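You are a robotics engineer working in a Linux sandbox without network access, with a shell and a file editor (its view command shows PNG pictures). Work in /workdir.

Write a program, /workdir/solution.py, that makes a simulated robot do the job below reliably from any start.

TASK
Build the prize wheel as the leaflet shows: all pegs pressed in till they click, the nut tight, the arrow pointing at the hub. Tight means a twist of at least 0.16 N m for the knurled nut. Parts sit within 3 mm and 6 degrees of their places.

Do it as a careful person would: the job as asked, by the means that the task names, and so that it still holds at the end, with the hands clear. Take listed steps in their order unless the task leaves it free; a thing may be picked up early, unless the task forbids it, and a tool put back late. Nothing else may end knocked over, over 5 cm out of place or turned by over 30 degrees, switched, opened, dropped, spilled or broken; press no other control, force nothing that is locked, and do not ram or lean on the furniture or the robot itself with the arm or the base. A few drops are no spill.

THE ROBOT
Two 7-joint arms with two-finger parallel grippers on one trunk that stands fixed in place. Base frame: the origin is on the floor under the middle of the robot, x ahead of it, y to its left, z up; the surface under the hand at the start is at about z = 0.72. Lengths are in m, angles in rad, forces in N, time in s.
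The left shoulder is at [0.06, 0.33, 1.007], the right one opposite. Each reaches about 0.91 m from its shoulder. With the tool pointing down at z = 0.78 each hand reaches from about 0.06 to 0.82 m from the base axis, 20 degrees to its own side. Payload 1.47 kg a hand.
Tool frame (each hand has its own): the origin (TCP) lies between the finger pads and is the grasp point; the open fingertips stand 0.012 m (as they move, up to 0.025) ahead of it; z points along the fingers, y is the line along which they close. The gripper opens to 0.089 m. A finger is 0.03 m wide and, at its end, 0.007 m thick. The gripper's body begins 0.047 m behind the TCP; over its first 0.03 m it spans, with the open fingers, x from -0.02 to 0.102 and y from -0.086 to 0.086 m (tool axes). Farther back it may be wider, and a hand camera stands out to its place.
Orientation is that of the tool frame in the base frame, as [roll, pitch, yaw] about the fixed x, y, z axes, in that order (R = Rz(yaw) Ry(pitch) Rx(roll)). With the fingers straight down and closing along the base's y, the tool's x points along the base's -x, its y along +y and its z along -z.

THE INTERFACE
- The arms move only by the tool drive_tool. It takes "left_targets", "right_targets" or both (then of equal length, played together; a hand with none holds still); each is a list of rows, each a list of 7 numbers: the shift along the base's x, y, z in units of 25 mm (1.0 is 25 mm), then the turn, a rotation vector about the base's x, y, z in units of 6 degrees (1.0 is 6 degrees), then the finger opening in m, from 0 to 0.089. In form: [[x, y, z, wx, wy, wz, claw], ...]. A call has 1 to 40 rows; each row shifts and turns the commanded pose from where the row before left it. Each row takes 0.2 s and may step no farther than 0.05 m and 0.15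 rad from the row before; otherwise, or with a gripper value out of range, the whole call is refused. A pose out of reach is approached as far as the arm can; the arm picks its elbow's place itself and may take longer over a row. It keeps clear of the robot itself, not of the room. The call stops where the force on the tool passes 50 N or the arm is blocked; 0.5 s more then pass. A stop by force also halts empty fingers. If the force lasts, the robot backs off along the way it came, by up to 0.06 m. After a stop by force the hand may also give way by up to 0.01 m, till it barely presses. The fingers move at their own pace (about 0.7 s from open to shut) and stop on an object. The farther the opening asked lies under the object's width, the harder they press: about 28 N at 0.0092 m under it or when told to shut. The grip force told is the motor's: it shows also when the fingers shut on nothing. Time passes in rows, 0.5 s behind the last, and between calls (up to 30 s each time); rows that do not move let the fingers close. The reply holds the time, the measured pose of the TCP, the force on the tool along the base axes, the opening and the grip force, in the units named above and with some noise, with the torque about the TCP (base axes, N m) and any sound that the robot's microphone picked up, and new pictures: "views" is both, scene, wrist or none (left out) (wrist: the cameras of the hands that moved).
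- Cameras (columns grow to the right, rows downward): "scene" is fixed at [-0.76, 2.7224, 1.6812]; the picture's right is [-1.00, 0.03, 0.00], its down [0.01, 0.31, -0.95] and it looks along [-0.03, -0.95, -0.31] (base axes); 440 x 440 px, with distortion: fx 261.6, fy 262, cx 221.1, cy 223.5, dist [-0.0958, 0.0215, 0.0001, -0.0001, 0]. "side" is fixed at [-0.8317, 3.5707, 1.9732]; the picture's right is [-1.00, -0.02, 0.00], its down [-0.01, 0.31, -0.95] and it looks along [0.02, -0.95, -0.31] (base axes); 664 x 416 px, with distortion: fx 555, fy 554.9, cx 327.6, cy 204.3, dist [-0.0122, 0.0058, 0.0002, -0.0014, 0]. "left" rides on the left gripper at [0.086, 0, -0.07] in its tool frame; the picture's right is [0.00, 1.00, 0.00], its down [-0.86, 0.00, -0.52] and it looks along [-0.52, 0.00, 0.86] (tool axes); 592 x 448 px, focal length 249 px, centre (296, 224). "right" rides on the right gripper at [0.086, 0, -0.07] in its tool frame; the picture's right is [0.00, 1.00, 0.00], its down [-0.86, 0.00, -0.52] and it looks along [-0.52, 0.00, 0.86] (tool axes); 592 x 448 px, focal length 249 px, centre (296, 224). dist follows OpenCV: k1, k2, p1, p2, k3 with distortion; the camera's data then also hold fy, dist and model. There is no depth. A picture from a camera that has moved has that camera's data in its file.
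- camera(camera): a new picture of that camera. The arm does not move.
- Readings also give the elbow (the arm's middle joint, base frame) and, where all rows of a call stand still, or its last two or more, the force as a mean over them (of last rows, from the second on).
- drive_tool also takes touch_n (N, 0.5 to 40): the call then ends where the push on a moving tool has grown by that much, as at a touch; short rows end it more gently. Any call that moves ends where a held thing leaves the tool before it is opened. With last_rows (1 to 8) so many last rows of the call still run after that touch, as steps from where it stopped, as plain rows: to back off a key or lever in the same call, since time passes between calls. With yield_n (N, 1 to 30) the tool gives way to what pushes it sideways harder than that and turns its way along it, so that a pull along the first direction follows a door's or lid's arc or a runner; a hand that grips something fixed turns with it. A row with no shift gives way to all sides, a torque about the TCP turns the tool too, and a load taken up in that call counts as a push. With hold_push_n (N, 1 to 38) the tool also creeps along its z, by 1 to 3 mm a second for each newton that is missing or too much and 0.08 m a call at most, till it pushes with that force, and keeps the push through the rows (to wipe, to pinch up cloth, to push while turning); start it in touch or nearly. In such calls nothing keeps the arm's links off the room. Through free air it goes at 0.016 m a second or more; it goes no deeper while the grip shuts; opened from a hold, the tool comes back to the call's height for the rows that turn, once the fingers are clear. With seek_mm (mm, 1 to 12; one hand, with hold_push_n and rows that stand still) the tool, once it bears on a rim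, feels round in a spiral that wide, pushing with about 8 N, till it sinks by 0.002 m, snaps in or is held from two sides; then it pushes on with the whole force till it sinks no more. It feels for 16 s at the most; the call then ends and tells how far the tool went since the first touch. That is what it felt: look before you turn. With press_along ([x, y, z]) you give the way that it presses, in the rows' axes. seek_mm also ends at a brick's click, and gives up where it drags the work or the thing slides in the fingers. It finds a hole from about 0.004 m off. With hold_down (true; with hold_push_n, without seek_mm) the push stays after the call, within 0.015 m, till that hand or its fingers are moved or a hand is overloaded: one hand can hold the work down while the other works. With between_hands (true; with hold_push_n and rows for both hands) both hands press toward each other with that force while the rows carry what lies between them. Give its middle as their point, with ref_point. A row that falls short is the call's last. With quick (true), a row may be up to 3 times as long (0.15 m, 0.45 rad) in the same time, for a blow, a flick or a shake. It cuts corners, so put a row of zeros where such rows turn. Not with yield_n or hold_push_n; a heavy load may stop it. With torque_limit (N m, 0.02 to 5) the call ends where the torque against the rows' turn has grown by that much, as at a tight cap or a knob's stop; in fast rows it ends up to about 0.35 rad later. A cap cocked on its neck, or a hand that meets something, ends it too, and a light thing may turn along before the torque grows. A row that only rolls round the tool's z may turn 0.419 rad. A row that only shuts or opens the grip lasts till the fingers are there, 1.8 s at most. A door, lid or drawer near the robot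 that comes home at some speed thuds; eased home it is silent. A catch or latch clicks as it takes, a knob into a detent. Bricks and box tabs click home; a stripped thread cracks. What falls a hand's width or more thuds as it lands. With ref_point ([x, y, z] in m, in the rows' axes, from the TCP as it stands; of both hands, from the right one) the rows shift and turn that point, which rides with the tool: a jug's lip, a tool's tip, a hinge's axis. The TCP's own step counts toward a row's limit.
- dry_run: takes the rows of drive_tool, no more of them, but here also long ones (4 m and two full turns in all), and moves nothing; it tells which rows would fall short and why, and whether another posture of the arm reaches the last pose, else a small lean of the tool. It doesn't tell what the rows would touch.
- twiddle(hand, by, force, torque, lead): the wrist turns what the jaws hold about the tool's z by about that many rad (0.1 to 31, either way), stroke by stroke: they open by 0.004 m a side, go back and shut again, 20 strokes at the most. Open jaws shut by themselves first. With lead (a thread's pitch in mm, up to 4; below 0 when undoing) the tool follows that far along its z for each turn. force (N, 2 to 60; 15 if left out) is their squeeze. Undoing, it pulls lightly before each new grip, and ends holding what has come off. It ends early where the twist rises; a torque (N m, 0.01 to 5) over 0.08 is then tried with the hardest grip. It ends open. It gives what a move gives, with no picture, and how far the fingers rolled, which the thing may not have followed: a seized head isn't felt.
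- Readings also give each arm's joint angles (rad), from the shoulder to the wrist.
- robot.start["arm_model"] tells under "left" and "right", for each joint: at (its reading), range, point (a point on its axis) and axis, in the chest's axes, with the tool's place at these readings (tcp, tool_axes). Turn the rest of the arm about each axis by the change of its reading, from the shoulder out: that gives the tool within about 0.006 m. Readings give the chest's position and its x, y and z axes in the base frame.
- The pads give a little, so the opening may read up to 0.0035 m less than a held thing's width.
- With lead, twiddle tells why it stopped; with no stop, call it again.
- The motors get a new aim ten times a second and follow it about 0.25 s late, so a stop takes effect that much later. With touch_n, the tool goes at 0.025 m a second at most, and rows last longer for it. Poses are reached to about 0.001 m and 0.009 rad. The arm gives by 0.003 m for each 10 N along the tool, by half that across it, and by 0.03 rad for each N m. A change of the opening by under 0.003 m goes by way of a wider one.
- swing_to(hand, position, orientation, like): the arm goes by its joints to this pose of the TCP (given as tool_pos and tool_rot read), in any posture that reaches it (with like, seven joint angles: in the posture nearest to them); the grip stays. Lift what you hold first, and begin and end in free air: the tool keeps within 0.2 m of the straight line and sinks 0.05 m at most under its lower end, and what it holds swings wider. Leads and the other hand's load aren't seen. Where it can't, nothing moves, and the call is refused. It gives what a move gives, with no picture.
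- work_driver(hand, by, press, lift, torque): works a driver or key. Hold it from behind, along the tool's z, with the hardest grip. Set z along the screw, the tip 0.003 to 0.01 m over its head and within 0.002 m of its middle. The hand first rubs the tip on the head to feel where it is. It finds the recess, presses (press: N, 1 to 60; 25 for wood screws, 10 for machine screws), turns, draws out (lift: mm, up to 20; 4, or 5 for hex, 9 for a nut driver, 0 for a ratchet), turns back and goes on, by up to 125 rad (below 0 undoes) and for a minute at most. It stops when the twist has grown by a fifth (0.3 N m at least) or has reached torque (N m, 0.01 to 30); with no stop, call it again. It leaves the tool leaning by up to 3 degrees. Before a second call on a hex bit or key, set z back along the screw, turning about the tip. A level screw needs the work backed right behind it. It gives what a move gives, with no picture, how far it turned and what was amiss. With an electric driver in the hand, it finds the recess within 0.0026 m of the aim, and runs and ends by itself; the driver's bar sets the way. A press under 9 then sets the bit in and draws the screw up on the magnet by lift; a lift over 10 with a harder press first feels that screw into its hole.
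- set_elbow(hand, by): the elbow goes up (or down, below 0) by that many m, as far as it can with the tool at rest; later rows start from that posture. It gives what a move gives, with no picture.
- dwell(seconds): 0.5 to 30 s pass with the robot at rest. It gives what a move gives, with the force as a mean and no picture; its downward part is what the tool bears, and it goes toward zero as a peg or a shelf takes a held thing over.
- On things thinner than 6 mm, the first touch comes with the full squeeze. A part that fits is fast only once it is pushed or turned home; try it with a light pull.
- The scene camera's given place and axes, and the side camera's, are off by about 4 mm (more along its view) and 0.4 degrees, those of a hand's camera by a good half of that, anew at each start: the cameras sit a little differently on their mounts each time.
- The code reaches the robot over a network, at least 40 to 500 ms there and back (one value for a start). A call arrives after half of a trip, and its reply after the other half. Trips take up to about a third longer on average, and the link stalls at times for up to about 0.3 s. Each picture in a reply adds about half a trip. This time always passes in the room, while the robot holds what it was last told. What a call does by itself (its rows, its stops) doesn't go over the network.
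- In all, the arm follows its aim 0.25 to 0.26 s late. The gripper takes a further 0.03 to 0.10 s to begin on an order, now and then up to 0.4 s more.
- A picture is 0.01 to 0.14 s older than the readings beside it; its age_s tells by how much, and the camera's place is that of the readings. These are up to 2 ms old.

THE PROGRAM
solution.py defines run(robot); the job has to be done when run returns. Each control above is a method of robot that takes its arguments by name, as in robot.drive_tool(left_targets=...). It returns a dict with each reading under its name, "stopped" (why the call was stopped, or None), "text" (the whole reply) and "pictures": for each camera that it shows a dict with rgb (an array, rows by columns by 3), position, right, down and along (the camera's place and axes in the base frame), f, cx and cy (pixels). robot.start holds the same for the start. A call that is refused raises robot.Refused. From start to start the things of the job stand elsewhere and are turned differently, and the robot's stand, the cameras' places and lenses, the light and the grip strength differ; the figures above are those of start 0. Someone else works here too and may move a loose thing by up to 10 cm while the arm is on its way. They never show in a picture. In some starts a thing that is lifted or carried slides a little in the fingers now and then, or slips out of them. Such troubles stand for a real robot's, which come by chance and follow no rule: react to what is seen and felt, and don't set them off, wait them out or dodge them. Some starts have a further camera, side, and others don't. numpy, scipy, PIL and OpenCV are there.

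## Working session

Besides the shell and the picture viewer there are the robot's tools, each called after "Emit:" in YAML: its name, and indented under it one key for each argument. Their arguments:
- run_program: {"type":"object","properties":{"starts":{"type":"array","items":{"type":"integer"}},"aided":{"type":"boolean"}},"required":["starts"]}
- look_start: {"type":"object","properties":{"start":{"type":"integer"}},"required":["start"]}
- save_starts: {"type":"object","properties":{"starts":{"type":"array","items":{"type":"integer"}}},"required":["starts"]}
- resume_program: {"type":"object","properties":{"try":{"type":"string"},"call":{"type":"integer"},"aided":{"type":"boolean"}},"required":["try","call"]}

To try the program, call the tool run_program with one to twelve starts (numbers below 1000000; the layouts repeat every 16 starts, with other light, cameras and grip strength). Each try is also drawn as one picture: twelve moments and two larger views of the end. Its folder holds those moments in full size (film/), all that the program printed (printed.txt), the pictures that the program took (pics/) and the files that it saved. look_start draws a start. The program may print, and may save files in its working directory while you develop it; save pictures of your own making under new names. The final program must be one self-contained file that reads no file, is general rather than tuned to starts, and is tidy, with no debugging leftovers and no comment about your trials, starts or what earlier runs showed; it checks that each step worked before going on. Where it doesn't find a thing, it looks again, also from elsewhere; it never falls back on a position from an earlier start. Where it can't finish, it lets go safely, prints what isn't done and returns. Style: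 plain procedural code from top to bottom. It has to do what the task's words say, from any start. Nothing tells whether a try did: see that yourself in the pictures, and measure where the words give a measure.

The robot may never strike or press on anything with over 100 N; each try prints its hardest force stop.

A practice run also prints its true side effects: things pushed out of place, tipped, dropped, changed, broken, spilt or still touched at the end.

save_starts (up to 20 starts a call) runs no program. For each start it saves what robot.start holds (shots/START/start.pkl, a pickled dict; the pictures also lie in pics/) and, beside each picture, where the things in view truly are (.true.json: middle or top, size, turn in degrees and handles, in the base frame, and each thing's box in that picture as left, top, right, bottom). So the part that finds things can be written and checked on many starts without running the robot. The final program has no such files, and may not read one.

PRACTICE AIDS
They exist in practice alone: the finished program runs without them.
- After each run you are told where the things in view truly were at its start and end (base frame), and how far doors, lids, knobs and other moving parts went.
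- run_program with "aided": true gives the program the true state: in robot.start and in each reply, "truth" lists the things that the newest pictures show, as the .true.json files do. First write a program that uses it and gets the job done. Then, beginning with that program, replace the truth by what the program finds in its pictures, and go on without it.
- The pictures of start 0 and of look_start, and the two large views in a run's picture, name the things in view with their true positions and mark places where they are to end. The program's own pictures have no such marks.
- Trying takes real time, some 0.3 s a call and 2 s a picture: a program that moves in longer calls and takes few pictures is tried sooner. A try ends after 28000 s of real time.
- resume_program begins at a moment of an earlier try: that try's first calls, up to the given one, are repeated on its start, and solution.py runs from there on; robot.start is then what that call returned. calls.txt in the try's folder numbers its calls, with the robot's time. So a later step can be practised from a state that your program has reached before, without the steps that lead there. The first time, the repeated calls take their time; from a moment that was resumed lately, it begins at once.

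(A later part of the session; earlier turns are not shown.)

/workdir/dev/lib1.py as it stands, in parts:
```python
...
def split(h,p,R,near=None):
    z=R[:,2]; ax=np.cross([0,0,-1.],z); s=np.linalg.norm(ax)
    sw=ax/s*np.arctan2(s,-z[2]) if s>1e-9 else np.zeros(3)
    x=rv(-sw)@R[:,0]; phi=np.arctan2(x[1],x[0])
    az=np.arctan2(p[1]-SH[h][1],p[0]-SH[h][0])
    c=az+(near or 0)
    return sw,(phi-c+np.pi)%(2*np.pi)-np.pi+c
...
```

View /tmp/last.png

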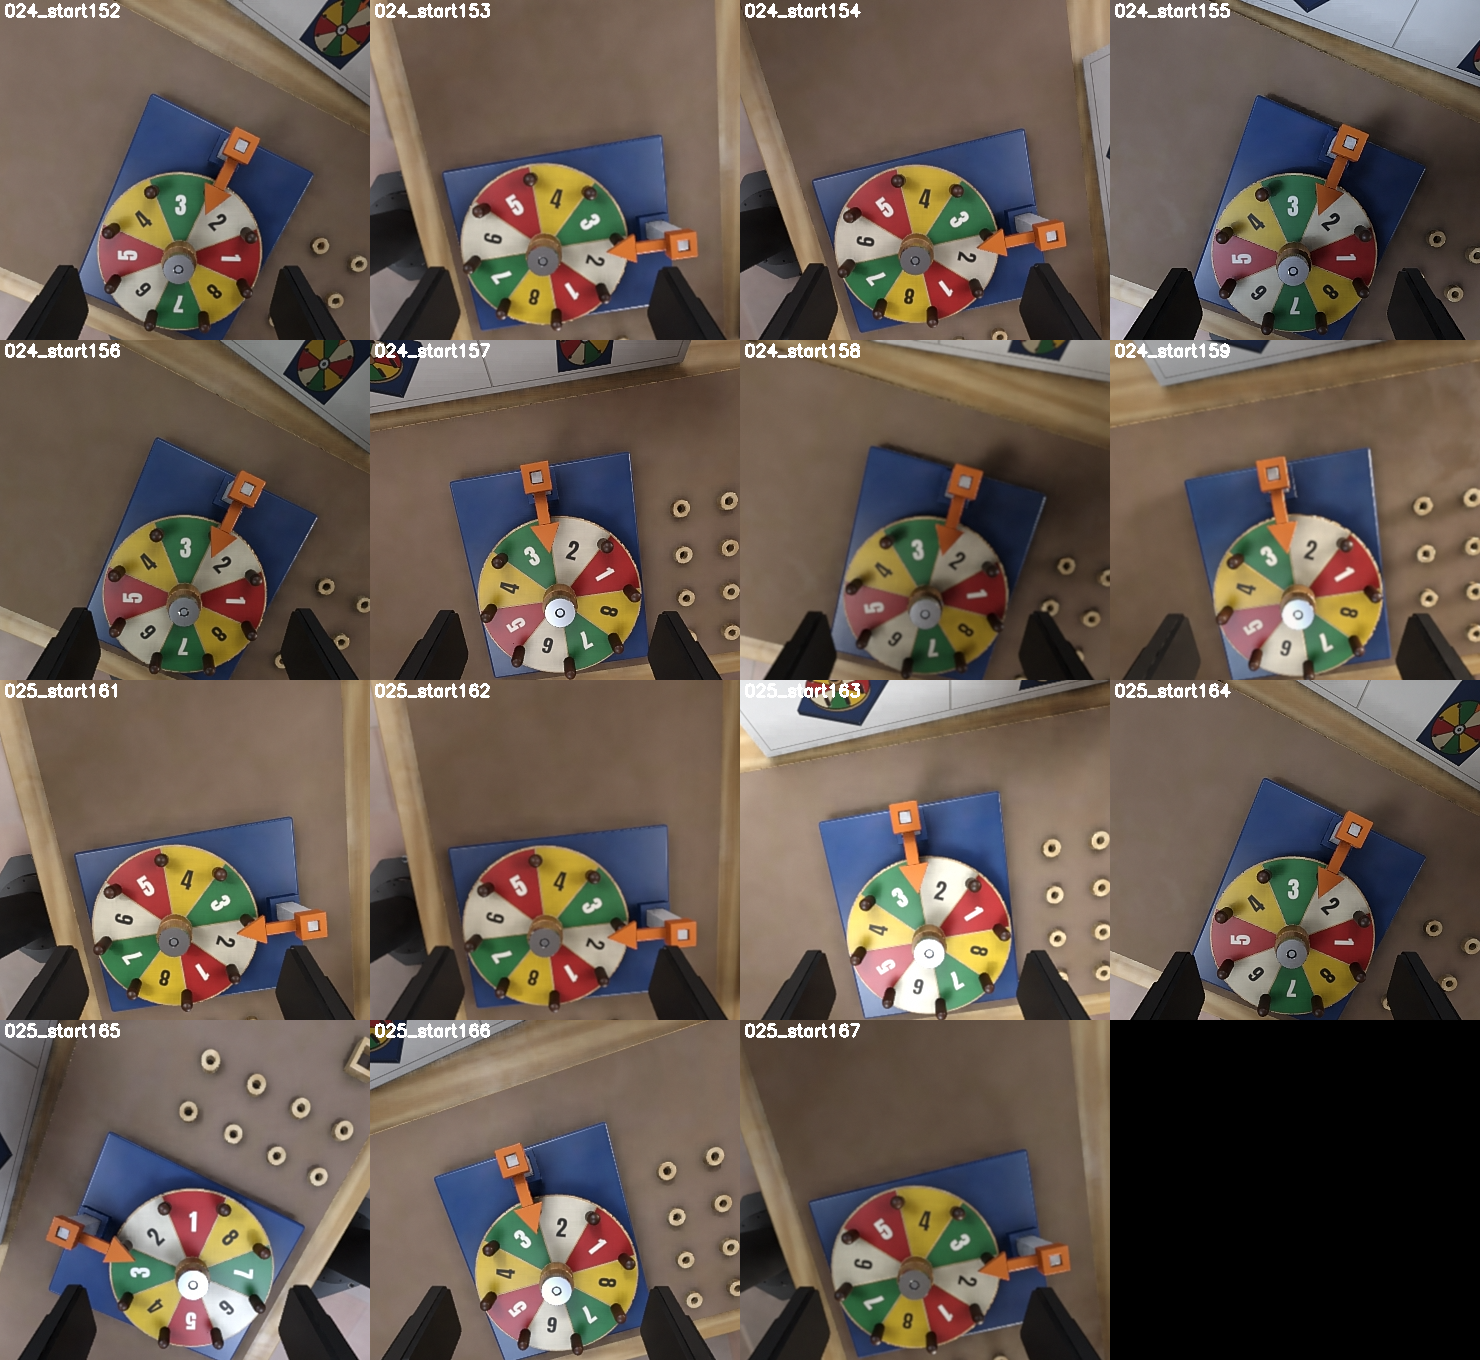

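```bash
cd /workdir && md5sum solution.py /tmp/solution_024.py && ls runs/025_start160 && cat runs/025_start160/printed.txt | head -50 && sed -n 345,380p runs/025_start160/calls.txt | cut -c1-260
```

```text
ccbe4d66b87dfaf3785fbbe1745cbd02  solution.py
ccbe4d66b87dfaf3785fbbe1745cbd02  /tmp/solution_024.py
calls.txt
film
film.png
pics
printed.txt
solution.py
bush fitted
wheel fitted
nut fitted
peg fitted
peg fitted
peg fitted
peg fitted
peg fitted
peg fitted
peg fitted
Setback: the fingers are empty
Setback: the peg isn't where it was
Setback: no way to grasp the peg
Setback: no peg is to be seen
Setback: no peg is to be seen
Setback: no way to grasp the peg
Not fitted: 1 post, 1 arrow, 1 peg
345 506.9 s drive_tool
346 507.8 s drive_tool
347 508.7 s drive_tool
348 509.5 s drive_tool
349 510.4 s drive_tool
350 511.2 s drive_tool
351 512.1 s drive_tool
352 513.2 s drive_tool
353 514.9 s drive_tool
354 520.4 s drive_tool
355 524.0 s drive_tool
356 524.1 s camera
357 525.0 s drive_tool
358 526.5 s drive_tool
359 527.6 s drive_tool
360 528.8 s drive_tool
361 533.5 s drive_tool
362 535.9 s drive_tool
363 537.4 s drive_tool
364 538.8 s drive_tool
365 541.4 s drive_tool
366 541.6 s camera
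367 544.0 s drive_tool
368 544.1 s camera
369 546.5 s drive_tool
370 546.6 s camera
371 549.0 s drive_tool
372 549.1 s camera
373 562.0 s drive_tool
374 562.1 s camera
375 563.2 s drive_tool
376 564.9 s drive_tool
377 565.9 s drive_tool
378 567.0 s drive_tool
379 573.2 s drive_tool
380 575.8 s drive_tool
```

```bash
cd /workdir && wc -l src/*.py && cat src/f_job.py
```

```text
  195 src/a_geometry.py
  180 src/b_fit.py
  390 src/c_find.py
  333 src/d_plan.py
  180 src/e_move.py
  700 src/f_job.py
 1978 total


# ---------------------------------------------------------------- looking over the table

ROUGHLY_KNOWN = (0.02, 0.02, FIXED, FIXED, FIXED, 0.1)
CLOSELY_KNOWN = (0.002, 0.002, FIXED, FIXED, FIXED, 0.02)
ZONES = [("right", -0.03, -0.2), ("left", -0.03, 0.2), (None, -0.08, 0), ("right", -0.05, -0.42), ("left", -0.05, 0.42),
         ("right", 0.06, -0.25), ("left", 0.06, 0.25), ("right", -0.14, -0.15), ("left", -0.14, 0.15)]
# Round a zone's middle: the hand's heading and pitch, and how far out and up its camera stands.
VIEWPOINTS = ((130, -5, 0.17, 0.27), (45, 20, 0.08, 0.3), (-45, 20, 0.08, 0.3), (-130, -5, 0.17, 0.27))


def locate_board():
    """Finds the base and the board under it roughly, in the first pictures or else from further places."""
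    views = [make_view(job["reply"]["pictures"][hand], hand, tool_pose(hand), WIDE_OPEN) for hand in HANDS
             if hand in job["reply"].get("pictures", {})]
    pose = find_base(views) if views else None
    for hand in HANDS:
        step_to(hand, at_height(tool_pose(hand), 1.0), 0.04)
        swing(hand, at_height(parking_place(hand), 1.0))
    for hand, x, y in [(hand, x, y) for x in (0.5, 0.6) for y in (0.1, 0.3) for hand in HANDS]:
        if pose is None:
            swing(hand, frame((x, y * SIDE[hand], 1.08), about("z", -120 * SIDE[hand]) @ FINGERS_DOWN))
            views.append(look(hand))
            swing(hand, at_height(parking_place(hand), 1.0))
            pose = find_base(views)
    if pose is None:
        raise Setback("the base isn't to be seen")
    job.update(board=thing("board", pose), base=thing("base", pose), lost_at=pose[:3, 3])


def view_zone(hand, x, y):
    """Four pictures from all round of this spot of the board."""
    centre = carry(job["board"]["pose"], (x, y, 0))
    hand = hand or min(HANDS, key=lambda name: length(centre - SHOULDERS[name]) - 0.1 * (name == job["hand"]))
    facing, heights, poses = np.degrees(bearing(hand, frame(centre))), obstacle_maps(None)[3], []
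    hull, outward = np.vstack(gripper_points(0.08)), about("z", facing)[:, 0]
    for angle, pitch, out, up in VIEWPOINTS:
        heading = about("z", facing + angle)
        rotation = heading @ FINGERS_DOWN @ about("y", pitch)
        pose = frame(centre + heading @ (out, 0, up) - rotation @ LENS, rotation)
        choices = np.array([shifted(pose, outward * farther) for farther in (0, 0.04, -0.04, -0.08, -0.12)])
        usable = (strain(hand, choices) < NO_WAY) & (clearance(choices, hull, heights) > 0.02)
        poses += list(choices[usable][:1])
    if lean_and_heading(hand, tool_pose(hand), True)[1] < np.radians(facing):
        poses.reverse()
    views, job["gap"][hand] = [], WIDE_OPEN
    for pose in poses:
        travel(hand, pose, 0.015)
        views.append(look(hand))
    return views


def missing():
    return [kind for kind, count in PART_COUNT.items() if len(parts_of(kind)) < count]


def find_in_seat(kind, views):
    """A part of this kind that the views show in an empty seat or on its way into it, in a list."""
    outcomes = []
    for hole in empty_holes() if kind == "peg" else [None]:
        seat = seat_of(kind, hole)
        near = views_on(seat[:3, 3], views)
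        for rise in np.arange(-NUT_TRAVEL * (kind == "nut"), FITS[kind][0] - 0.002, 0.004):
            item = thing(kind, shifted(seat, UP * rise))
            if colour_match(item, near, everything())[0] > 0.5 and not overlaps(item, everything()):
                fit([item], [(0.0005, 0.0005, 0.003, FIXED, FIXED, 0.05)], near, (5, 4, 3, 2), everything())
                outcomes.append((likeness(item, near, everything()), item))
    note("in seat", kind, [round(score, 2) for score, _ in outcomes])
    return [item for score, item in sorted(outcomes, key=lambda outcome: outcome[0])[-1:] if score > 0.5]


def take_stock(views):
    """Follows the base, forgets the loose parts that these views show to be gone, and finds the missing ones."""
    if not follow_base(views):
        pose = find_base(views)
        if pose is not None:
            place_base(pose)
            follow_base(views, ROUGHLY_KNOWN, (16, 12, 8, 5, 3, 2))
    for item in loose_parts():
        near = views_on(middle_of(item), views)
        if near and colour_match(item, near, everything())[1] > 1.2:
            fit([item], [ON_ITS_FACE if stands(item) else ANY_WAY], near, (4, 3, 2), everything())
            level_roll(item)
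            if likeness(item, near, everything()) < 0.5:
                lose(item)
    for kind in missing():
        if kind == next_step() != "wheel":
            job["parts"] += find_in_seat(kind, views)
        if kind in missing():
            job["parts"] += find_parts(kind, PART_COUNT[kind] - len(parts_of(kind)), views, everything())


def survey(views, zones):
    """Looks at one zone after the other until no part is missing."""
    for zone in zones:
        if views and not missing():
            break
        views = views[-8:] + view_zone(*zone)
        take_stock(views)
    job["just_surveyed"] = True
    note("stock", missing(), [(item["kind"], middle_of(item).round(4).tolist(), round(tilt(item["pose"])))
                              for item in job["parts"] if not item["fitted"]])


def first_survey():
    """Finds the board, the base and the parts, and with them how each hand's camera really sits."""
    views, large = view_zone(*ZONES[0]) + view_zone(*ZONES[1]), [job["board"], job["base"]]
    fit([], [], views, (30, 30, 24, 16, 16, 12, 8, 6, 4, 3), [], HANDS)
    fit(large, [ROUGHLY_KNOWN] * 2, views, (16, 12, 12, 8), large)
    fit(large, [ROUGHLY_KNOWN] * 2, views, (6, 4, 3, 2, 2), large, HANDS)
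    take_stock(views)
    standing = [item for item in job["parts"] if stands(item)]
    fit(large + standing, [CLOSELY_KNOWN] * 2 + [(0.002, 0.002, 0.001, FIXED, FIXED, 0.1)] * len(standing), views,
        (4, 3, 2, 2, 2), everything(), HANDS)
    ground = ground_map(large)
    for item in standing:
        settle(item, views_on(middle_of(item), views), everything(), ground)
    note("rig", [(item["pose"][:3, 3].round(4), round(edge_match(item, views, everything())[0], 2)) for item in large],
         {hand: (job["mount"][hand] * 1000).round(1) for hand in HANDS})
    survey(views, ZONES[2:])


def survey_again():
    """Looks round where something was last seen or lost, then farther off if need be."""
    x, y, _ = carry(inverse(job["board"]["pose"]), job["lost_at"])
    here = (None, np.clip(x, -0.12, 0.04), np.clip(y, -0.35, 0.35))
    survey([], [here] + sorted(ZONES, key=lambda zone: np.hypot(zone[1] - x, zone[2] - y)))


def place_base(pose):
    """Moves the base in the model, and with it all that is fitted."""
    change = pose @ inverse(job["base"]["pose"])
    for item in [job["base"]] + fitted(*PART_COUNT):
        item["pose"] = change @ item["pose"]


def follow_wheel(wheel, views, slack, reaches):
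    """Reads anew where the fitted wheel is and how far it has spun, and takes its pegs and the base along."""
    seen, others = dict(wheel), [item for item in everything() if item["kind"] not in ("wheel", "peg")]
    turn_wheel_to_pattern(seen, views, 60)
    fit([seen], [(*slack[:5], 0.1)], views, reaches, others)
    score, amount = edge_match(seen, views, others)
    note("wheel", round(score, 2), round(amount), seen["pose"][:3, 3].round(4), np.degrees(rotvec(seen["pose"][:3, :3])[2]).round(1))
    if score > 0.3 and amount > 170:
        place_base(shifted(job["base"]["pose"], seen["pose"][:3, 3] - wheel["pose"][:3, 3]))
        for item in fitted("peg") + [wheel]:
            item["pose"] = seen["pose"] @ inverse(wheel["pose"]) @ item["pose"]
    return score > 0.3 or amount < 170


def follow_base(views, slack=CLOSELY_KNOWN, reaches=(8, 5, 3, 2, 2)):
    """The base stands loose: reads anew where it is, and tells whether it is still about where it was."""
    for wheel in fitted("wheel"):
        if not follow_wheel(wheel, views, slack, reaches):
            return False
        slack = (FIXED,) * 5 + (slack[5],)
    base, others = dict(job["base"]), [job["board"]] + job["parts"]
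    fit([base], [slack], views, reaches, others)
    if not fitted("wheel"):
        rivals = [dict(base, pose=shifted(base["pose"], shift)) for shift in ring(0.0025, 0, count=4)]
        rivals.append(dict(job["base"]))
        for rival in rivals:
            fit([rival], [CLOSELY_KNOWN], views, (3, 2, 2), others)
        base = max([base] + rivals, key=lambda rival: edge_match(rival, views, others)[0])
    score, amount = edge_match(base, views, others)
    note("base", round(score, 2), round(amount), base["pose"][:3, 3].round(4), np.degrees(rotvec(base["pose"][:3, :3])[2]).round(1))
    if score > 0.3 and amount > 30:
        wheel_poses = [item["pose"] for item in fitted("wheel", "peg")]
        place_base(base["pose"])
        for item, pose in zip(fitted("wheel", "peg"), wheel_poses):
            item["pose"] = pose
    return score > 0.3 or amount < 40 or bool(fitted("wheel"))


# ---------------------------------------------------------------- picking and placing

# By kind: how far the part goes in from its first touch, how hard it is pushed, and how far short it may be let go.
FITS = {"bush": (0.059, 0, 0.041), "wheel": (0.047, 0, 0.029), "nut": (0.0054, 3, 0.0025), "peg": (0.009, 22, 0.001),
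        "post": (0.014, 10, 0.006), "arrow": (0.012, 10, 0.004)}
HOLDER_FIT = (0.008, 3, 0.005)
# By kind: the seat's x and z on the base in mm, and its heading.
SEATS = {"bush": (AXLE_X, 26, 0), "wheel": (AXLE_X, 32, -90), "nut": (AXLE_X, 80.6, 0), "post": (SOCKET_X, 20, 0)}
STIFFNESS = 2000.0
LEAFLET_HOLES = [(0, 1, 2, 3), (4, 5, 6, 7)]
NUT_PITCH, NUT_TRAVEL, NUT_TORQUE = 0.00125, 0.0076, 0.25


def empty_holes():
    return [hole for hole in range(8) if hole not in [peg["hole"] for peg in fitted("peg")]]


def peg_seat(hole):
    return parts_of("wheel")[0]["pose"] @ frame((HOLES[hole] - (0, 0, 9)) / 1000)


def seat_of(kind, hole=None):
    """Where the part belongs. The nut's is where it rests on the first turn of the thread."""
    if kind == "peg":
        return peg_seat(hole)
    if kind == "arrow":
        post = parts_of("post")[0]["pose"]
        toward = min(ROUND[::6], key=lambda quarter: (post @ quarter)[:3, 0] @ job["base"]["pose"][:3, 0])
        return post @ frame((0, 0, 0.062)) @ toward
    x, z, heading = SEATS[kind]
    return job["base"]["pose"] @ frame((x / 1000, 0, z / 1000), about("z", heading))


def check_scene(item, view):
    """From just above a part: makes sure that it and the others in sight are where they were, and refines its pose."""
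    before, scene = middle_of(item), everything()
    slack = (0.003, 0.003, FIXED, FIXED, FIXED, 0.1) if stands(item) else (0.002, 0.002, 0.0002, 0.02, 0.02, 0.1)
    fit([item], [slack], [view], (6, 4, 3, 2), scene)
    score = likeness(item, [view], scene)
    note("hover", item["kind"], round(score, 2), ((middle_of(item) - before) * 1000).round(2))
    job["lost_at"], fresh, job["just_surveyed"] = before, job["just_surveyed"], False
    if score < (0.25 if fresh else 0.4):
        lose(item)
        raise Setback(f"the {item['kind']} isn't where it was")
    for other in loose_parts():
        if not fresh and other is not item and length(middle_of(other) - before) < 0.2:
            colour, sight = colour_match(other, [view], scene)
            if sight > 0.7 and colour < 0.4 and edge_match(other, [view], scene)[0] < 0.2:
                note("gone", other["kind"], middle_of(other).round(3), round(colour, 2))
                lose(other)
                raise Setback(f"a {other['kind']} has been moved")


def pick(item, move):
    hand, width = move["hand"], move["width"]
    grasp = item["pose"] @ move["grasp"]
    rise = top_of(item) - grasp[2, 3] + fingertip(width) + 0.025
    job["gap"][hand] = width + 2 * job["room"]
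    travel(hand, shifted(grasp, UP * rise), 0.004)
    before = item["pose"]
    check_scene(item, look(hand))
    if item["kind"] not in ("post", "arrow", "wheel") and stands(item):
        item["pose"] = frame(item["pose"][:3, 3], before[:3, :3])
    grasp = item["pose"] @ move["grasp"]
    step_to(hand, shifted(grasp, UP * (rise - 0.018)))
    if step_to(hand, shifted(grasp, UP * 0.001), 0.004, touch_n=4):
        if height_over(hand, grasp) > 0.0035:
            raise Setback(f"the fingers met something beside the {item['kind']}")
        grasp = at_height(grasp, tool_pose(hand)[2, 3])
    true_up(hand, grasp, 0.0015)
    set_gap(hand, width - 0.012)
    grip = inverse(tool_pose(hand)) @ item["pose"]
    centre = carry(grip, carry(move["grasp"], UP * (fingertip(width) - 0.005)))
    job.update(held=item, grip=shifted(grip, (0, -centre[1], 0)), width=width)
    note("gripped", item["kind"], reading(hand, "finger_gap"), reading(hand, "finger_force"), (centre * 1000).round(1))
    check_hold(hand)
    if reading(hand, "finger_gap") > width + 0.004:
        let_go(hand, item)
        lose(item)
        raise Setback(f"the {item['kind']} sits askew in the fingers")


def let_go(hand, item):
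    """Opens the fingers a little and lifts them clear of the part."""
    job["held"] = None
    set_gap(hand, max(job["width"], reading(hand, "finger_gap")) + 2 * job["room"])
    now = tool_pose(hand)
    step_to(hand, at_height(now, top_of(item) + fingertip(job["width"]) + 0.03), 0.012)


def check_grip(view):
    """Reads from the picture how the part sits in the fingers now. Tells how far its end has shifted there."""
    item, tool = job["held"], view["tool"]
    before, best = item["pose"], None
    for slack, reaches in (((0.0004, 0.0004, 0.0003, 0.004, 0.01, 0.01), (4, 3, 2, 2)),
                           ((0.001, 0.0004, 0.004, 0.01, 0.15, 0.01), (16, 12, 8, 5, 3, 2, 2))):
        item["pose"] = before
        fit([item], [slack], [view], reaches, everything(), axes=tool[:3, :3])
        score = edge_match(item, [view], everything())[0]
        note("in hand", item["kind"], round(score, 2),
             (difference(inverse(tool) @ before, inverse(tool) @ item["pose"]) * ([1000] * 3 + [57.3] * 3)).round(2))
        if best is None or score > best[0] + 0.15:
            best = (score, item["pose"])
    item["pose"] = best[1]
    job["grip"] = inverse(tool) @ item["pose"]
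    return length(carry(item["pose"], item["shape"]["corners"]) - carry(before, item["shape"]["corners"])).max()


def sight_seat(kind, hole, view):
    """The part's seat as this close picture shows it. Wheel and post may lean in their play."""
    if not follow_base([view]):
        raise Setback("the base has been moved")
    if kind == "arrow":
        fit(fitted("post"), [(0.0004, 0.0004, FIXED, 0.02, 0.02, 0.03)], [view], (5, 4, 3, 2, 2), everything())
        return seat_of(kind)
    seat, owner = seat_of(kind, hole), fitted("wheel")[0] if kind == "peg" else job["base"]
    seen, others = dict(owner), [item for item in job["parts"] if item is not owner]
< truncated lines 300-365 >
...t):
    """Pushes the part down in small steps, giving way to the side. Tells whether it clicked or bears the push at home.

    Under load the arm strays away from its shoulder, so each loaded step leads a little toward it.
    """
    inward = unit((SHOULDERS[hand] - goal[:3, 3])[:2])
    for _ in range(25):
        change, force = difference(tool_pose(hand), goal), reading(hand, "wrist_force") - rest
        note("press", round(-change[2] * 1000, 1), (change[:2] * 1000).round(1), np.degrees(change[3:]).round(1), force.round(1))
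        if job["clicked"] or force[2] > push or change[2] > 0.005:
            return job["clicked"] or (force[2] > push and -change[2] < slack)
        aside = 0.00015 * np.sign(force[:2]) * (np.abs(force[:2]) - 0.7).clip(0, 5) + 0.0003 * inward * (force[2] > 2)
        drive(hand, [np.r_[aside + 0.15 * change[:2], -0.002, 0, 0, 0]])
    return False


def ease_off(hand, rest):
    """Takes the load off the arm, so that it doesn't spring when the fingers open."""
    for _ in range(4):
        force = reading(hand, "wrist_force") - rest
        if force[2] < 2.5 and length(force[:2]) < 2.5:
            break
        drive(hand, [np.r_[force[:2] * 0.0002, max(force[2] - 1, 0) / STIFFNESS * 0.8, 0, 0, 0]])


def bring_over(hand, goal, way_in, most_lean):
    """Carries the held part over the goal. Gives the symmetry that it is to be placed in."""
    turned = plan_placing(hand, goal, most_lean)
    if turned is None:
        raise Setback(f"the {job['held']['kind']} can't be placed as it is held")
    travel(hand, shifted(turned @ inverse(job["grip"]), UP * (way_in + 0.014)), 0.003)
    return inverse(goal) @ turned


def insert(hand, find_seat, way_in, push, slack, most_lean):
    """Puts the held part into the seat that find_seat(view) gives. A peg need only come to stand in its hole."""
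    item, seat = job["held"], find_seat(None)
    symmetry, is_peg, depths = bring_over(hand, seat, way_in, most_lean), item["kind"] == "peg", []
    for attempt in range(9):
        for _ in range(3):
            view = look(hand)
            shift, seat = check_grip(view), find_seat(view)
            if shift < 0.004:
                break
            symmetry = bring_over(hand, seat, way_in, most_lean and most_lean + 12)
        goal, job["clicked"] = shifted(seat, side_step(attempt)) @ symmetry @ inverse(job["grip"]), False
        rest = line_up(hand, shifted(goal, UP * (way_in + 0.0018)), 0.0004 if push else 0.0006)
        depths.append(find_mouth(hand, goal, way_in, attempt % 2 and not is_peg))
        inside = depths[-1] > min(0.003, min(depths) + 0.0017)
        home = inside and (press_home(hand, goal, push, slack, rest) if push else slide_down(hand, goal, slack, rest))
        if inside:
            ease_off(hand, rest)
        if inside and is_peg and not job["clicked"]:
            check_grip(look(hand))
            home = difference(seat, item["pose"])[2] < way_in - 0.0035
        if home:
            item["pose"] = seat @ symmetry
            return
        rise = way_in + 0.014 - height_over(hand, goal)
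        if not inside:
            drive(hand, [np.r_[UP * (rise + 0.003), 0, 0, 0]])
        elif lower(hand, -rise, 0.004, 8):
            let_go(hand, item)
            lose(item)
            break
    raise Setback(f"the {item['kind']} won't go home")


def set_down(hand, goal):
    """Lowers the held part to the goal until it touches, and lets go."""
    symmetry = bring_over(hand, goal, 0, None)
    check_grip(look(hand))
    rest = line_up(hand, shifted(goal @ symmetry @ inverse(job["grip"]), UP * 0.009), 0.002)
    lower(hand, 0.013, 0.001, 2)
    ease_off(hand, rest)
    let_go(hand, job["held"])


def put_away(hand):
    """Sets the held part down as it is, on a free spot with room round it."""
    item = job["held"]
    step_to(hand, shifted(tool_pose(hand), 0.02 * UP), 0.01)
    maps, now = obstacle_maps(item), tool_pose(hand)
    foot = np.r_[middle_of(item)[:2], carry(item["pose"], item["shape"]["corners"])[:, 2].min() - 0.012]
    for room in (0.03, 0.018, 0.004):
        spots = free_spots(maps, item["shape"]["radius"] + room)
        if spots:
            goals = np.array([frame(spot) @ spin @ shifted(now, -foot) for spot in spots for spin in ROUND[::2]])
            costs = strain(hand, goals) + crowding(goals, job["width"], maps) + turning(hand, goals)
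            if costs.min() < NO_WAY:
                travel(hand, goals[costs.argmin()])
                break
    lower(hand, 0.15, 0.002)
    let_go(hand, item)
    lose(item)


# ---------------------------------------------------------------- the job

def screw_nut(hand):
    """Runs the nut down in long, lightly gripped strokes, then tightens it to a measured twist."""
    nut, width, job["held"] = job["held"], job["width"], None
    tight, reach = shifted(seat_of("nut"), -NUT_TRAVEL * UP), fingertip(width) - 0.004
    place = carry(tool_pose(hand) @ job["grip"], np.zeros(3)) + reach * UP
    heading = np.radians(130) + bearing(hand, frame(place))
    for _ in range(14):
        set_gap(hand, width + 0.009)
        poses = poses_between(hand, tool_pose(hand), frame(place, facing_down(heading)), 0.01, 0.41)
        drive(hand, [difference(a, b) for a, b in zip(poses, poses[1:])], quick=True)
        true_up(hand, poses[-1], 0.0012)
        set_gap(hand, width - 0.005)
        if reading(hand, "finger_gap") < width - 0.0035:
            let_go(hand, nut)
            lose(nut)
            raise Setback("the nut isn't on the axle")
        sink = np.clip(place[2] - reach - tight[2, 3], 0, NUT_PITCH * 11 * 0.41 / (2 * np.pi))
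        place = place - sink * UP
        stopped = drive(hand, [np.r_[-UP * sink / 11, -UP * 0.41]] * 11, quick=True, torque_limit=0.1)
        note("stroke", stopped)
        if stopped:
            break
    for _ in range(4):
        reply = ask("twiddle", hand=hand, by=6, lead=NUT_PITCH * 1000, torque=NUT_TORQUE)
        note("twiddle", reply["stopped"])
        if reply["stopped"]:
            break
    let_go(hand, nut)
    nut["pose"] = tight
    if "rose to the torque" not in (reply["stopped"] or ""):
        lose(nut)
        raise Setback("the nut didn't come tight")


def wheel_error():
    return difference(fitted("wheel")[0]["pose"], seat_of("wheel"))[5]


def set_wheel():
    """Turns the wheel by its nearest peg to stand as the leaflet shows it."""
    peg, hub = min(fitted("peg"), key=lambda item: middle_of(item)[0]), fitted("wheel")[0]["pose"][:3, 3]
    move, spin = plan_move(peg, peg["pose"]), np.clip(wheel_error(), -0.5, 0.5)
    if move is None:
        raise Setback("no way to turn the wheel")
    hand = move["hand"]
    pick(peg, move)
    start, job["held"] = tool_pose(hand), None
    angles = np.linspace(0, spin, int(abs(spin) / 0.04) + 2)
    poses = [nudged(start, np.r_[0, 0, 0, UP * angle], hub) for angle in angles]
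    drive(hand, [difference(a, b) for a, b in zip(poses, poses[1:])], touch_n=6)
    spin = difference(start, tool_pose(hand))[5]
    note("turned wheel", np.degrees(spin).round(1))
    for item in fitted("wheel", "peg"):
        item["pose"] = nudged(item["pose"], np.r_[0, 0, 0, UP * spin], hub)
    let_go(hand, peg)


def sits(item, views):
    """Whether these views show the part in its seat."""
    seen, others = dict(item), [other for other in everything() if other is not item]
    fit([seen], [(0.0005, 0.0005, 0.003, 0.02, 0.02, 0.1)], views, (8, 5, 3, 2), others)
    score, change = likeness(seen, views, others), difference(item["pose"], seen["pose"])
    note("fitted", item["kind"], round(score, 2), (change[:3] * 1000).round(1), np.degrees(change[3:]).round(1))
    angles = change[3:] if item["kind"] in ("post", "arrow") else change[3:5]
    play = 0.002 if item["kind"] == "peg" and not item["clicked"] else 0.003
    return score > 0.3 and length(change[:2]) < 0.003 and abs(change[2]) < play and length(angles) < np.radians(5.5)


def check_fitted(items, views):
    """Makes sure that these parts sit in their seats, by these views or else by new ones from all round."""
    if views:
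        follow_base(views)
        items = [item for item in items if not sits(item, views)]
    if items:
        x, y, _ = carry(inverse(job["board"]["pose"]), np.mean([middle_of(item) for item in items], 0))
        views = view_zone(None, min(x, 0.0), y)
        follow_base(views)
        amiss = [item for item in items if not sits(item, views)]
        for item in amiss:
            lose(item)
        if amiss:
            raise Setback(f"the {amiss[0]['kind']} isn't in its seat")


def next_step():
    """The kind of part that the leaflet asks for next, or None when all are fitted."""
    for kind in ("bush", "wheel", "nut", "peg", "post", "arrow"):
        if len(fitted(kind)) < PART_COUNT[kind]:
            return kind
    return None


def height_in_seat(item, hole):
    """How far the part is from home if it stands in this seat already, else None."""
    change = difference(seat_of(item["kind"], hole), item["pose"])
    angles = change[3:] if item["kind"] == "arrow" else np.radians([tilt(item["pose"])])
    inside = length(change[:2]) < 0.003 and change[2] < FITS[item["kind"]][0] - 0.002 and length(angles) < np.radians(8)
    return change[2] if inside else None


def choose(kind):
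    """The loose part to take next, the hole if it is a peg, and its height if it stands in its seat already."""
    loose, holes = [item for item in parts_of(kind) if not item["fitted"]], empty_holes() if kind == "peg" else [None]
    if not loose:
        job["troubles"][kind] += 1
        raise Setback(f"no {kind} is to be seen")
    for item, hole in [(item, hole) for item in loose for hole in holes]:
        if height_in_seat(item, hole) is not None:
            return item, hole, height_in_seat(item, hole)
    if kind != "peg":
        return loose[0], None, None
    return *pair_peg_and_hole(holes, next(group for group in LEAFLET_HOLES if set(group) & set(holes))), None


def push_peg(peg, seat):
    """Presses a peg that stands in its hole home with the shut fingertips."""
    over_head = seat[:3, 3] + UP * (SHAPES["peg"]["corners"][:, 2].max() + fingertip(0))
    tools = frame(over_head) @ ROUND @ frame(rotation=FINGERS_DOWN)
    efforts = [strain(hand, tools) + turning(hand, tools) + (hand != job["hand"]) for hand in HANDS]
    costs = crowding(tools, 0.0, obstacle_maps(peg)) + efforts
    if costs.min() >= NO_WAY:
        raise Setback("no way to press the peg")
    side, index = np.unravel_index(costs.argmin(), costs.shape)
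    hand, goal = HANDS[side], tools[index]
    job["gap"][hand] = 0.0
    travel(hand, shifted(goal, 0.02 * UP), 0.0015)
    drive(hand, [np.zeros(6)] * 3)
    rest, job["clicked"] = reading(hand, "wrist_force"), False
    lower(hand, 0.022, 0.002)
    press_home(hand, goal, FITS["peg"][1], 0, rest)
    ease_off(hand, rest)
    step_to(hand, shifted(goal, 0.02 * UP))
    set_gap(hand, 0.04)


def bring_to_seat(item, hole):
    """Takes the part to its seat and tells so, still holding it, or else sets it down where it is better to get at."""
    kind = item["kind"]
    move = plan_move(item, seat_of(kind, hole)) or plan_pinch(item)
    if move is None:
        lose(item)
        raise Setback(f"no way to grasp the {kind}")
    hand = move["hand"]
    pick(item, move)
    if move["goal"] is None:
        put_away(hand)
        job["unsure"] = True
    elif move["depth"] is None:
        insert(hand, lambda view: sight_seat(kind, hole, view) if view else seat_of(kind, hole),
               *FITS[kind], MOST_LEAN[kind] + 2)
        return True
    elif move["depth"]:
        insert(hand, lambda view: move["goal"], *HOLDER_FIT, None)
        let_go(hand, item)
    else:
        set_down(hand, move["goal"])
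    item["pose"] = move.get("after", item["pose"])
    return False


def advance(kind):
    """One move of one part: into its seat, or to a resting place on the way there."""
    item, hole, height = choose(kind)
    job.update(room=FINGER_ROOMS[0], clicked=False)
    if height is None or (height > 0.002 and kind not in ("peg", "nut")):
        if not bring_to_seat(item, hole):
            return
    elif kind == "nut":
        move = plan_move(item, item["pose"])
        if move is None:
            raise Setback("no way to grasp the nut")
        pick(item, move)
    if kind == "nut":
        screw_nut(job["hand"])
    elif job["held"]:
        let_go(job["hand"], item)
    if kind == "peg":
        item["pose"] = seat_of(kind, hole)
        if not job["clicked"]:
            push_peg(item, item["pose"])
    item.update(fitted=True, hole=hole, clicked=job["clicked"])
    if kind != "peg" or not item["clicked"]:
        check_fitted([item], [look(job["hand"])])
    job["troubles"][kind] = 0
    print(f"{kind} fitted")


def build():
    """Fits one part after the other and looks the finished wheel over, where the arrow vouches for the post under it.

    After a setback it takes stock anew.
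    """
    locate_board()
    first_survey()
    for _ in range(70):
        kind = next_step()
        if job["troubles"][kind] > 7:
            return
        try:
            if job["unsure"]:
                if job["held"]:
                    put_away(job["hand"])
                survey_again()
                job["unsure"] = False
            if kind is None:
                check_fitted(fitted("nut", "peg", "arrow"), [])
                if abs(wheel_error()) < np.radians(1.5):
                    return
                set_wheel()
                job["troubles"][kind] += 1
            else:
                advance(kind)
        except (Setback, job["robot"].Refused) as setback:
            print(f"Setback: {setback}")
            job["troubles"][kind] += 1
            job["unsure"] = True


def stand_clear():
    """Sets down what is held, where it is if there is no better place, and takes the hand away."""
    hand = job["hand"]
    try:
        if job["held"]:
            put_away(hand)
    except (Setback, job["robot"].Refused):
        if job["held"]:
            lower(hand, 0.15, 0.004)
            let_go(hand, job["held"])
    if hand:
        park(hand)


def run(robot):
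    job.clear()
    job.update(robot=robot, reply=robot.start, mount={hand: np.zeros(6) for hand in HANDS}, lens={}, brown={}, parts=[],
               held=None, hand=None, gap={hand: WIDE_OPEN for hand in HANDS}, troubles=Counter(), unsure=False,
               clicked=False, just_surveyed=False, room=FINGER_ROOMS[0], lost_at=None, dice=np.random.default_rng(0))
    for stage in (build, stand_clear):
        try:
            stage()
        except (Setback, robot.Refused) as setback:
            print(f"Setback: {setback}")
    left = [f"{count - len(fitted(kind))} {kind}" for kind, count in PART_COUNT.items() if len(fitted(kind)) < count]
    print("Not fitted: " + ", ".join(left) if left else "The prize wheel is built.")
```

```bash
cd /workdir && ls runs/025_start160/pics | grep png | tail -45 | tr '\n' ' '; ls runs/025_start160/film; cat > /tmp/m.py <<'E'
import sys, cv2, numpy as np
out=sys.argv[1]; ims=[]
for p in sys.argv[2:]:
    im=cv2.imread(p); im=cv2.resize(im,(592,448)); cv2.putText(im,p.split('/')[-1],(5,20),0,0.7,(0,0,255),2); ims.append(im)
while len(ims)%3: ims.append(np.zeros_like(ims[0]))
cv2.imwrite(out,np.vstack([np.hstack(ims[i:i+3]) for i in range(0,len(ims),3)]))
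E
P=runs/025_start160/pics; dev/py /tmp/m.py /tmp/f160.png $P/392_left.png $P/403_left.png $P/405_left.png $P/407_left.png $P/409_left.png $P/411_left.png 2>&1 | tail -3; cat dev/py; sed -n 380,470p runs/025_start160/calls.txt | tr '\n' ';'
```

```text
641_right.png 643_right.png 645_right.png 647_right.png 649_right.png 652_left.png 654_left.png 657_left.png 659_left.png 661_left.png 663_left.png 665_left.png 667_left.png 669_left.png 671_left.png 673_left.png 675_left.png 677_left.png 679_left.png 681_left.png 683_left.png 687_right.png 689_right.png 691_right.png 693_right.png 695_right.png 697_right.png 699_right.png 701_right.png 703_right.png 705_right.png 707_right.png 709_right.png 711_right.png 713_right.png 715_right.png 718_right.png 720_right.png 722_right.png 724_right.png 726_right.png 728_right.png 730_right.png 732_right.png 734_right.png 00_0s.png
01_35s.png
02_125s.png
03_177s.png
04_263s.png
05_367s.png
06_458s.png
07_656s.png
08_909s.png
09_1157s.png
10_1364s.png
11_1524s.png
                         ~~~~~~~~~~^^^^^^^^^^^^^^
cv2.error: OpenCV(4.12.0) /io/opencv/modules/imgproc/src/resize.cpp:4208: error: (-215:Assertion failed) !ssize.empty() in function 'resize'

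#!/bin/bash
cd /workdir/dev && PYTHONPATH=$PYTHONPATH:/workdir/dev exec python "$@"
380 575.8 s drive_tool;381 575.9 s camera;382 578.3 s drive_tool;383 578.4 s camera;384 580.8 s drive_tool;385 581.0 s camera;386 583.3 s drive_tool;387 583.5 s camera;388 594.8 s drive_tool;389 597.8 s drive_tool;390 598.0 s camera;391 600.3 s drive_tool;392 600.5 s camera;393 602.9 s drive_tool;394 603.0 s camera;395 605.4 s drive_tool;396 605.5 s camera;397 622.9 s drive_tool;398 623.1 s camera;399 625.5 s drive_tool;400 625.6 s camera;401 628.0 s drive_tool;402 628.2 s camera;403 630.6 s drive_tool;404 630.8 s camera;405 656.3 s drive_tool;406 656.5 s camera;407 659.1 s drive_tool;408 659.2 s camera;409 661.6 s drive_tool;410 661.8 s camera;411 664.2 s drive_tool;412 664.4 s camera;413 690.0 s drive_tool;414 690.1 s camera;415 692.5 s drive_tool;416 692.6 s camera;417 696.0 s drive_tool;418 696.1 s camera;419 698.5 s drive_tool;420 698.6 s camera;421 724.0 s drive_tool;422 724.2 s camera;423 726.6 s drive_tool;424 726.7 s camera;425 729.1 s drive_tool;426 729.3 s camera;427 731.7 s drive_tool;428 731.8 s camera;429 752.7 s drive_tool;430 754.8 s drive_tool;431 755.0 s camera;432 757.3 s drive_tool;433 757.5 s camera;434 759.9 s drive_tool;435 760.0 s camera;436 762.4 s drive_tool;437 762.5 s camera;438 778.6 s drive_tool;439 778.7 s camera;440 781.1 s drive_tool;441 781.2 s camera;442 783.7 s drive_tool;443 783.8 s camera;444 786.3 s drive_tool;445 786.4 s camera;446 805.9 s drive_tool;447 809.2 s drive_tool;448 809.5 s camera;449 812.1 s drive_tool;450 812.2 s camera;451 814.7 s drive_tool;452 814.8 s camera;453 817.3 s drive_tool;454 817.4 s camera;455 819.8 s drive_tool;456 819.9 s camera;457 830.8 s drive_tool;458 830.9 s camera;459 833.3 s drive_tool;460 833.4 s camera;461 835.9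 s drive_tool;462 836.0 s camera;463 838.4 s drive_tool;464 838.6 s camera;465 863.1 s drive_tool;466 863.2 s camera;467 865.6 s drive_tool;468 865.8 s camera;469 868.2 s drive_tool;470 868.3 s camera;
```

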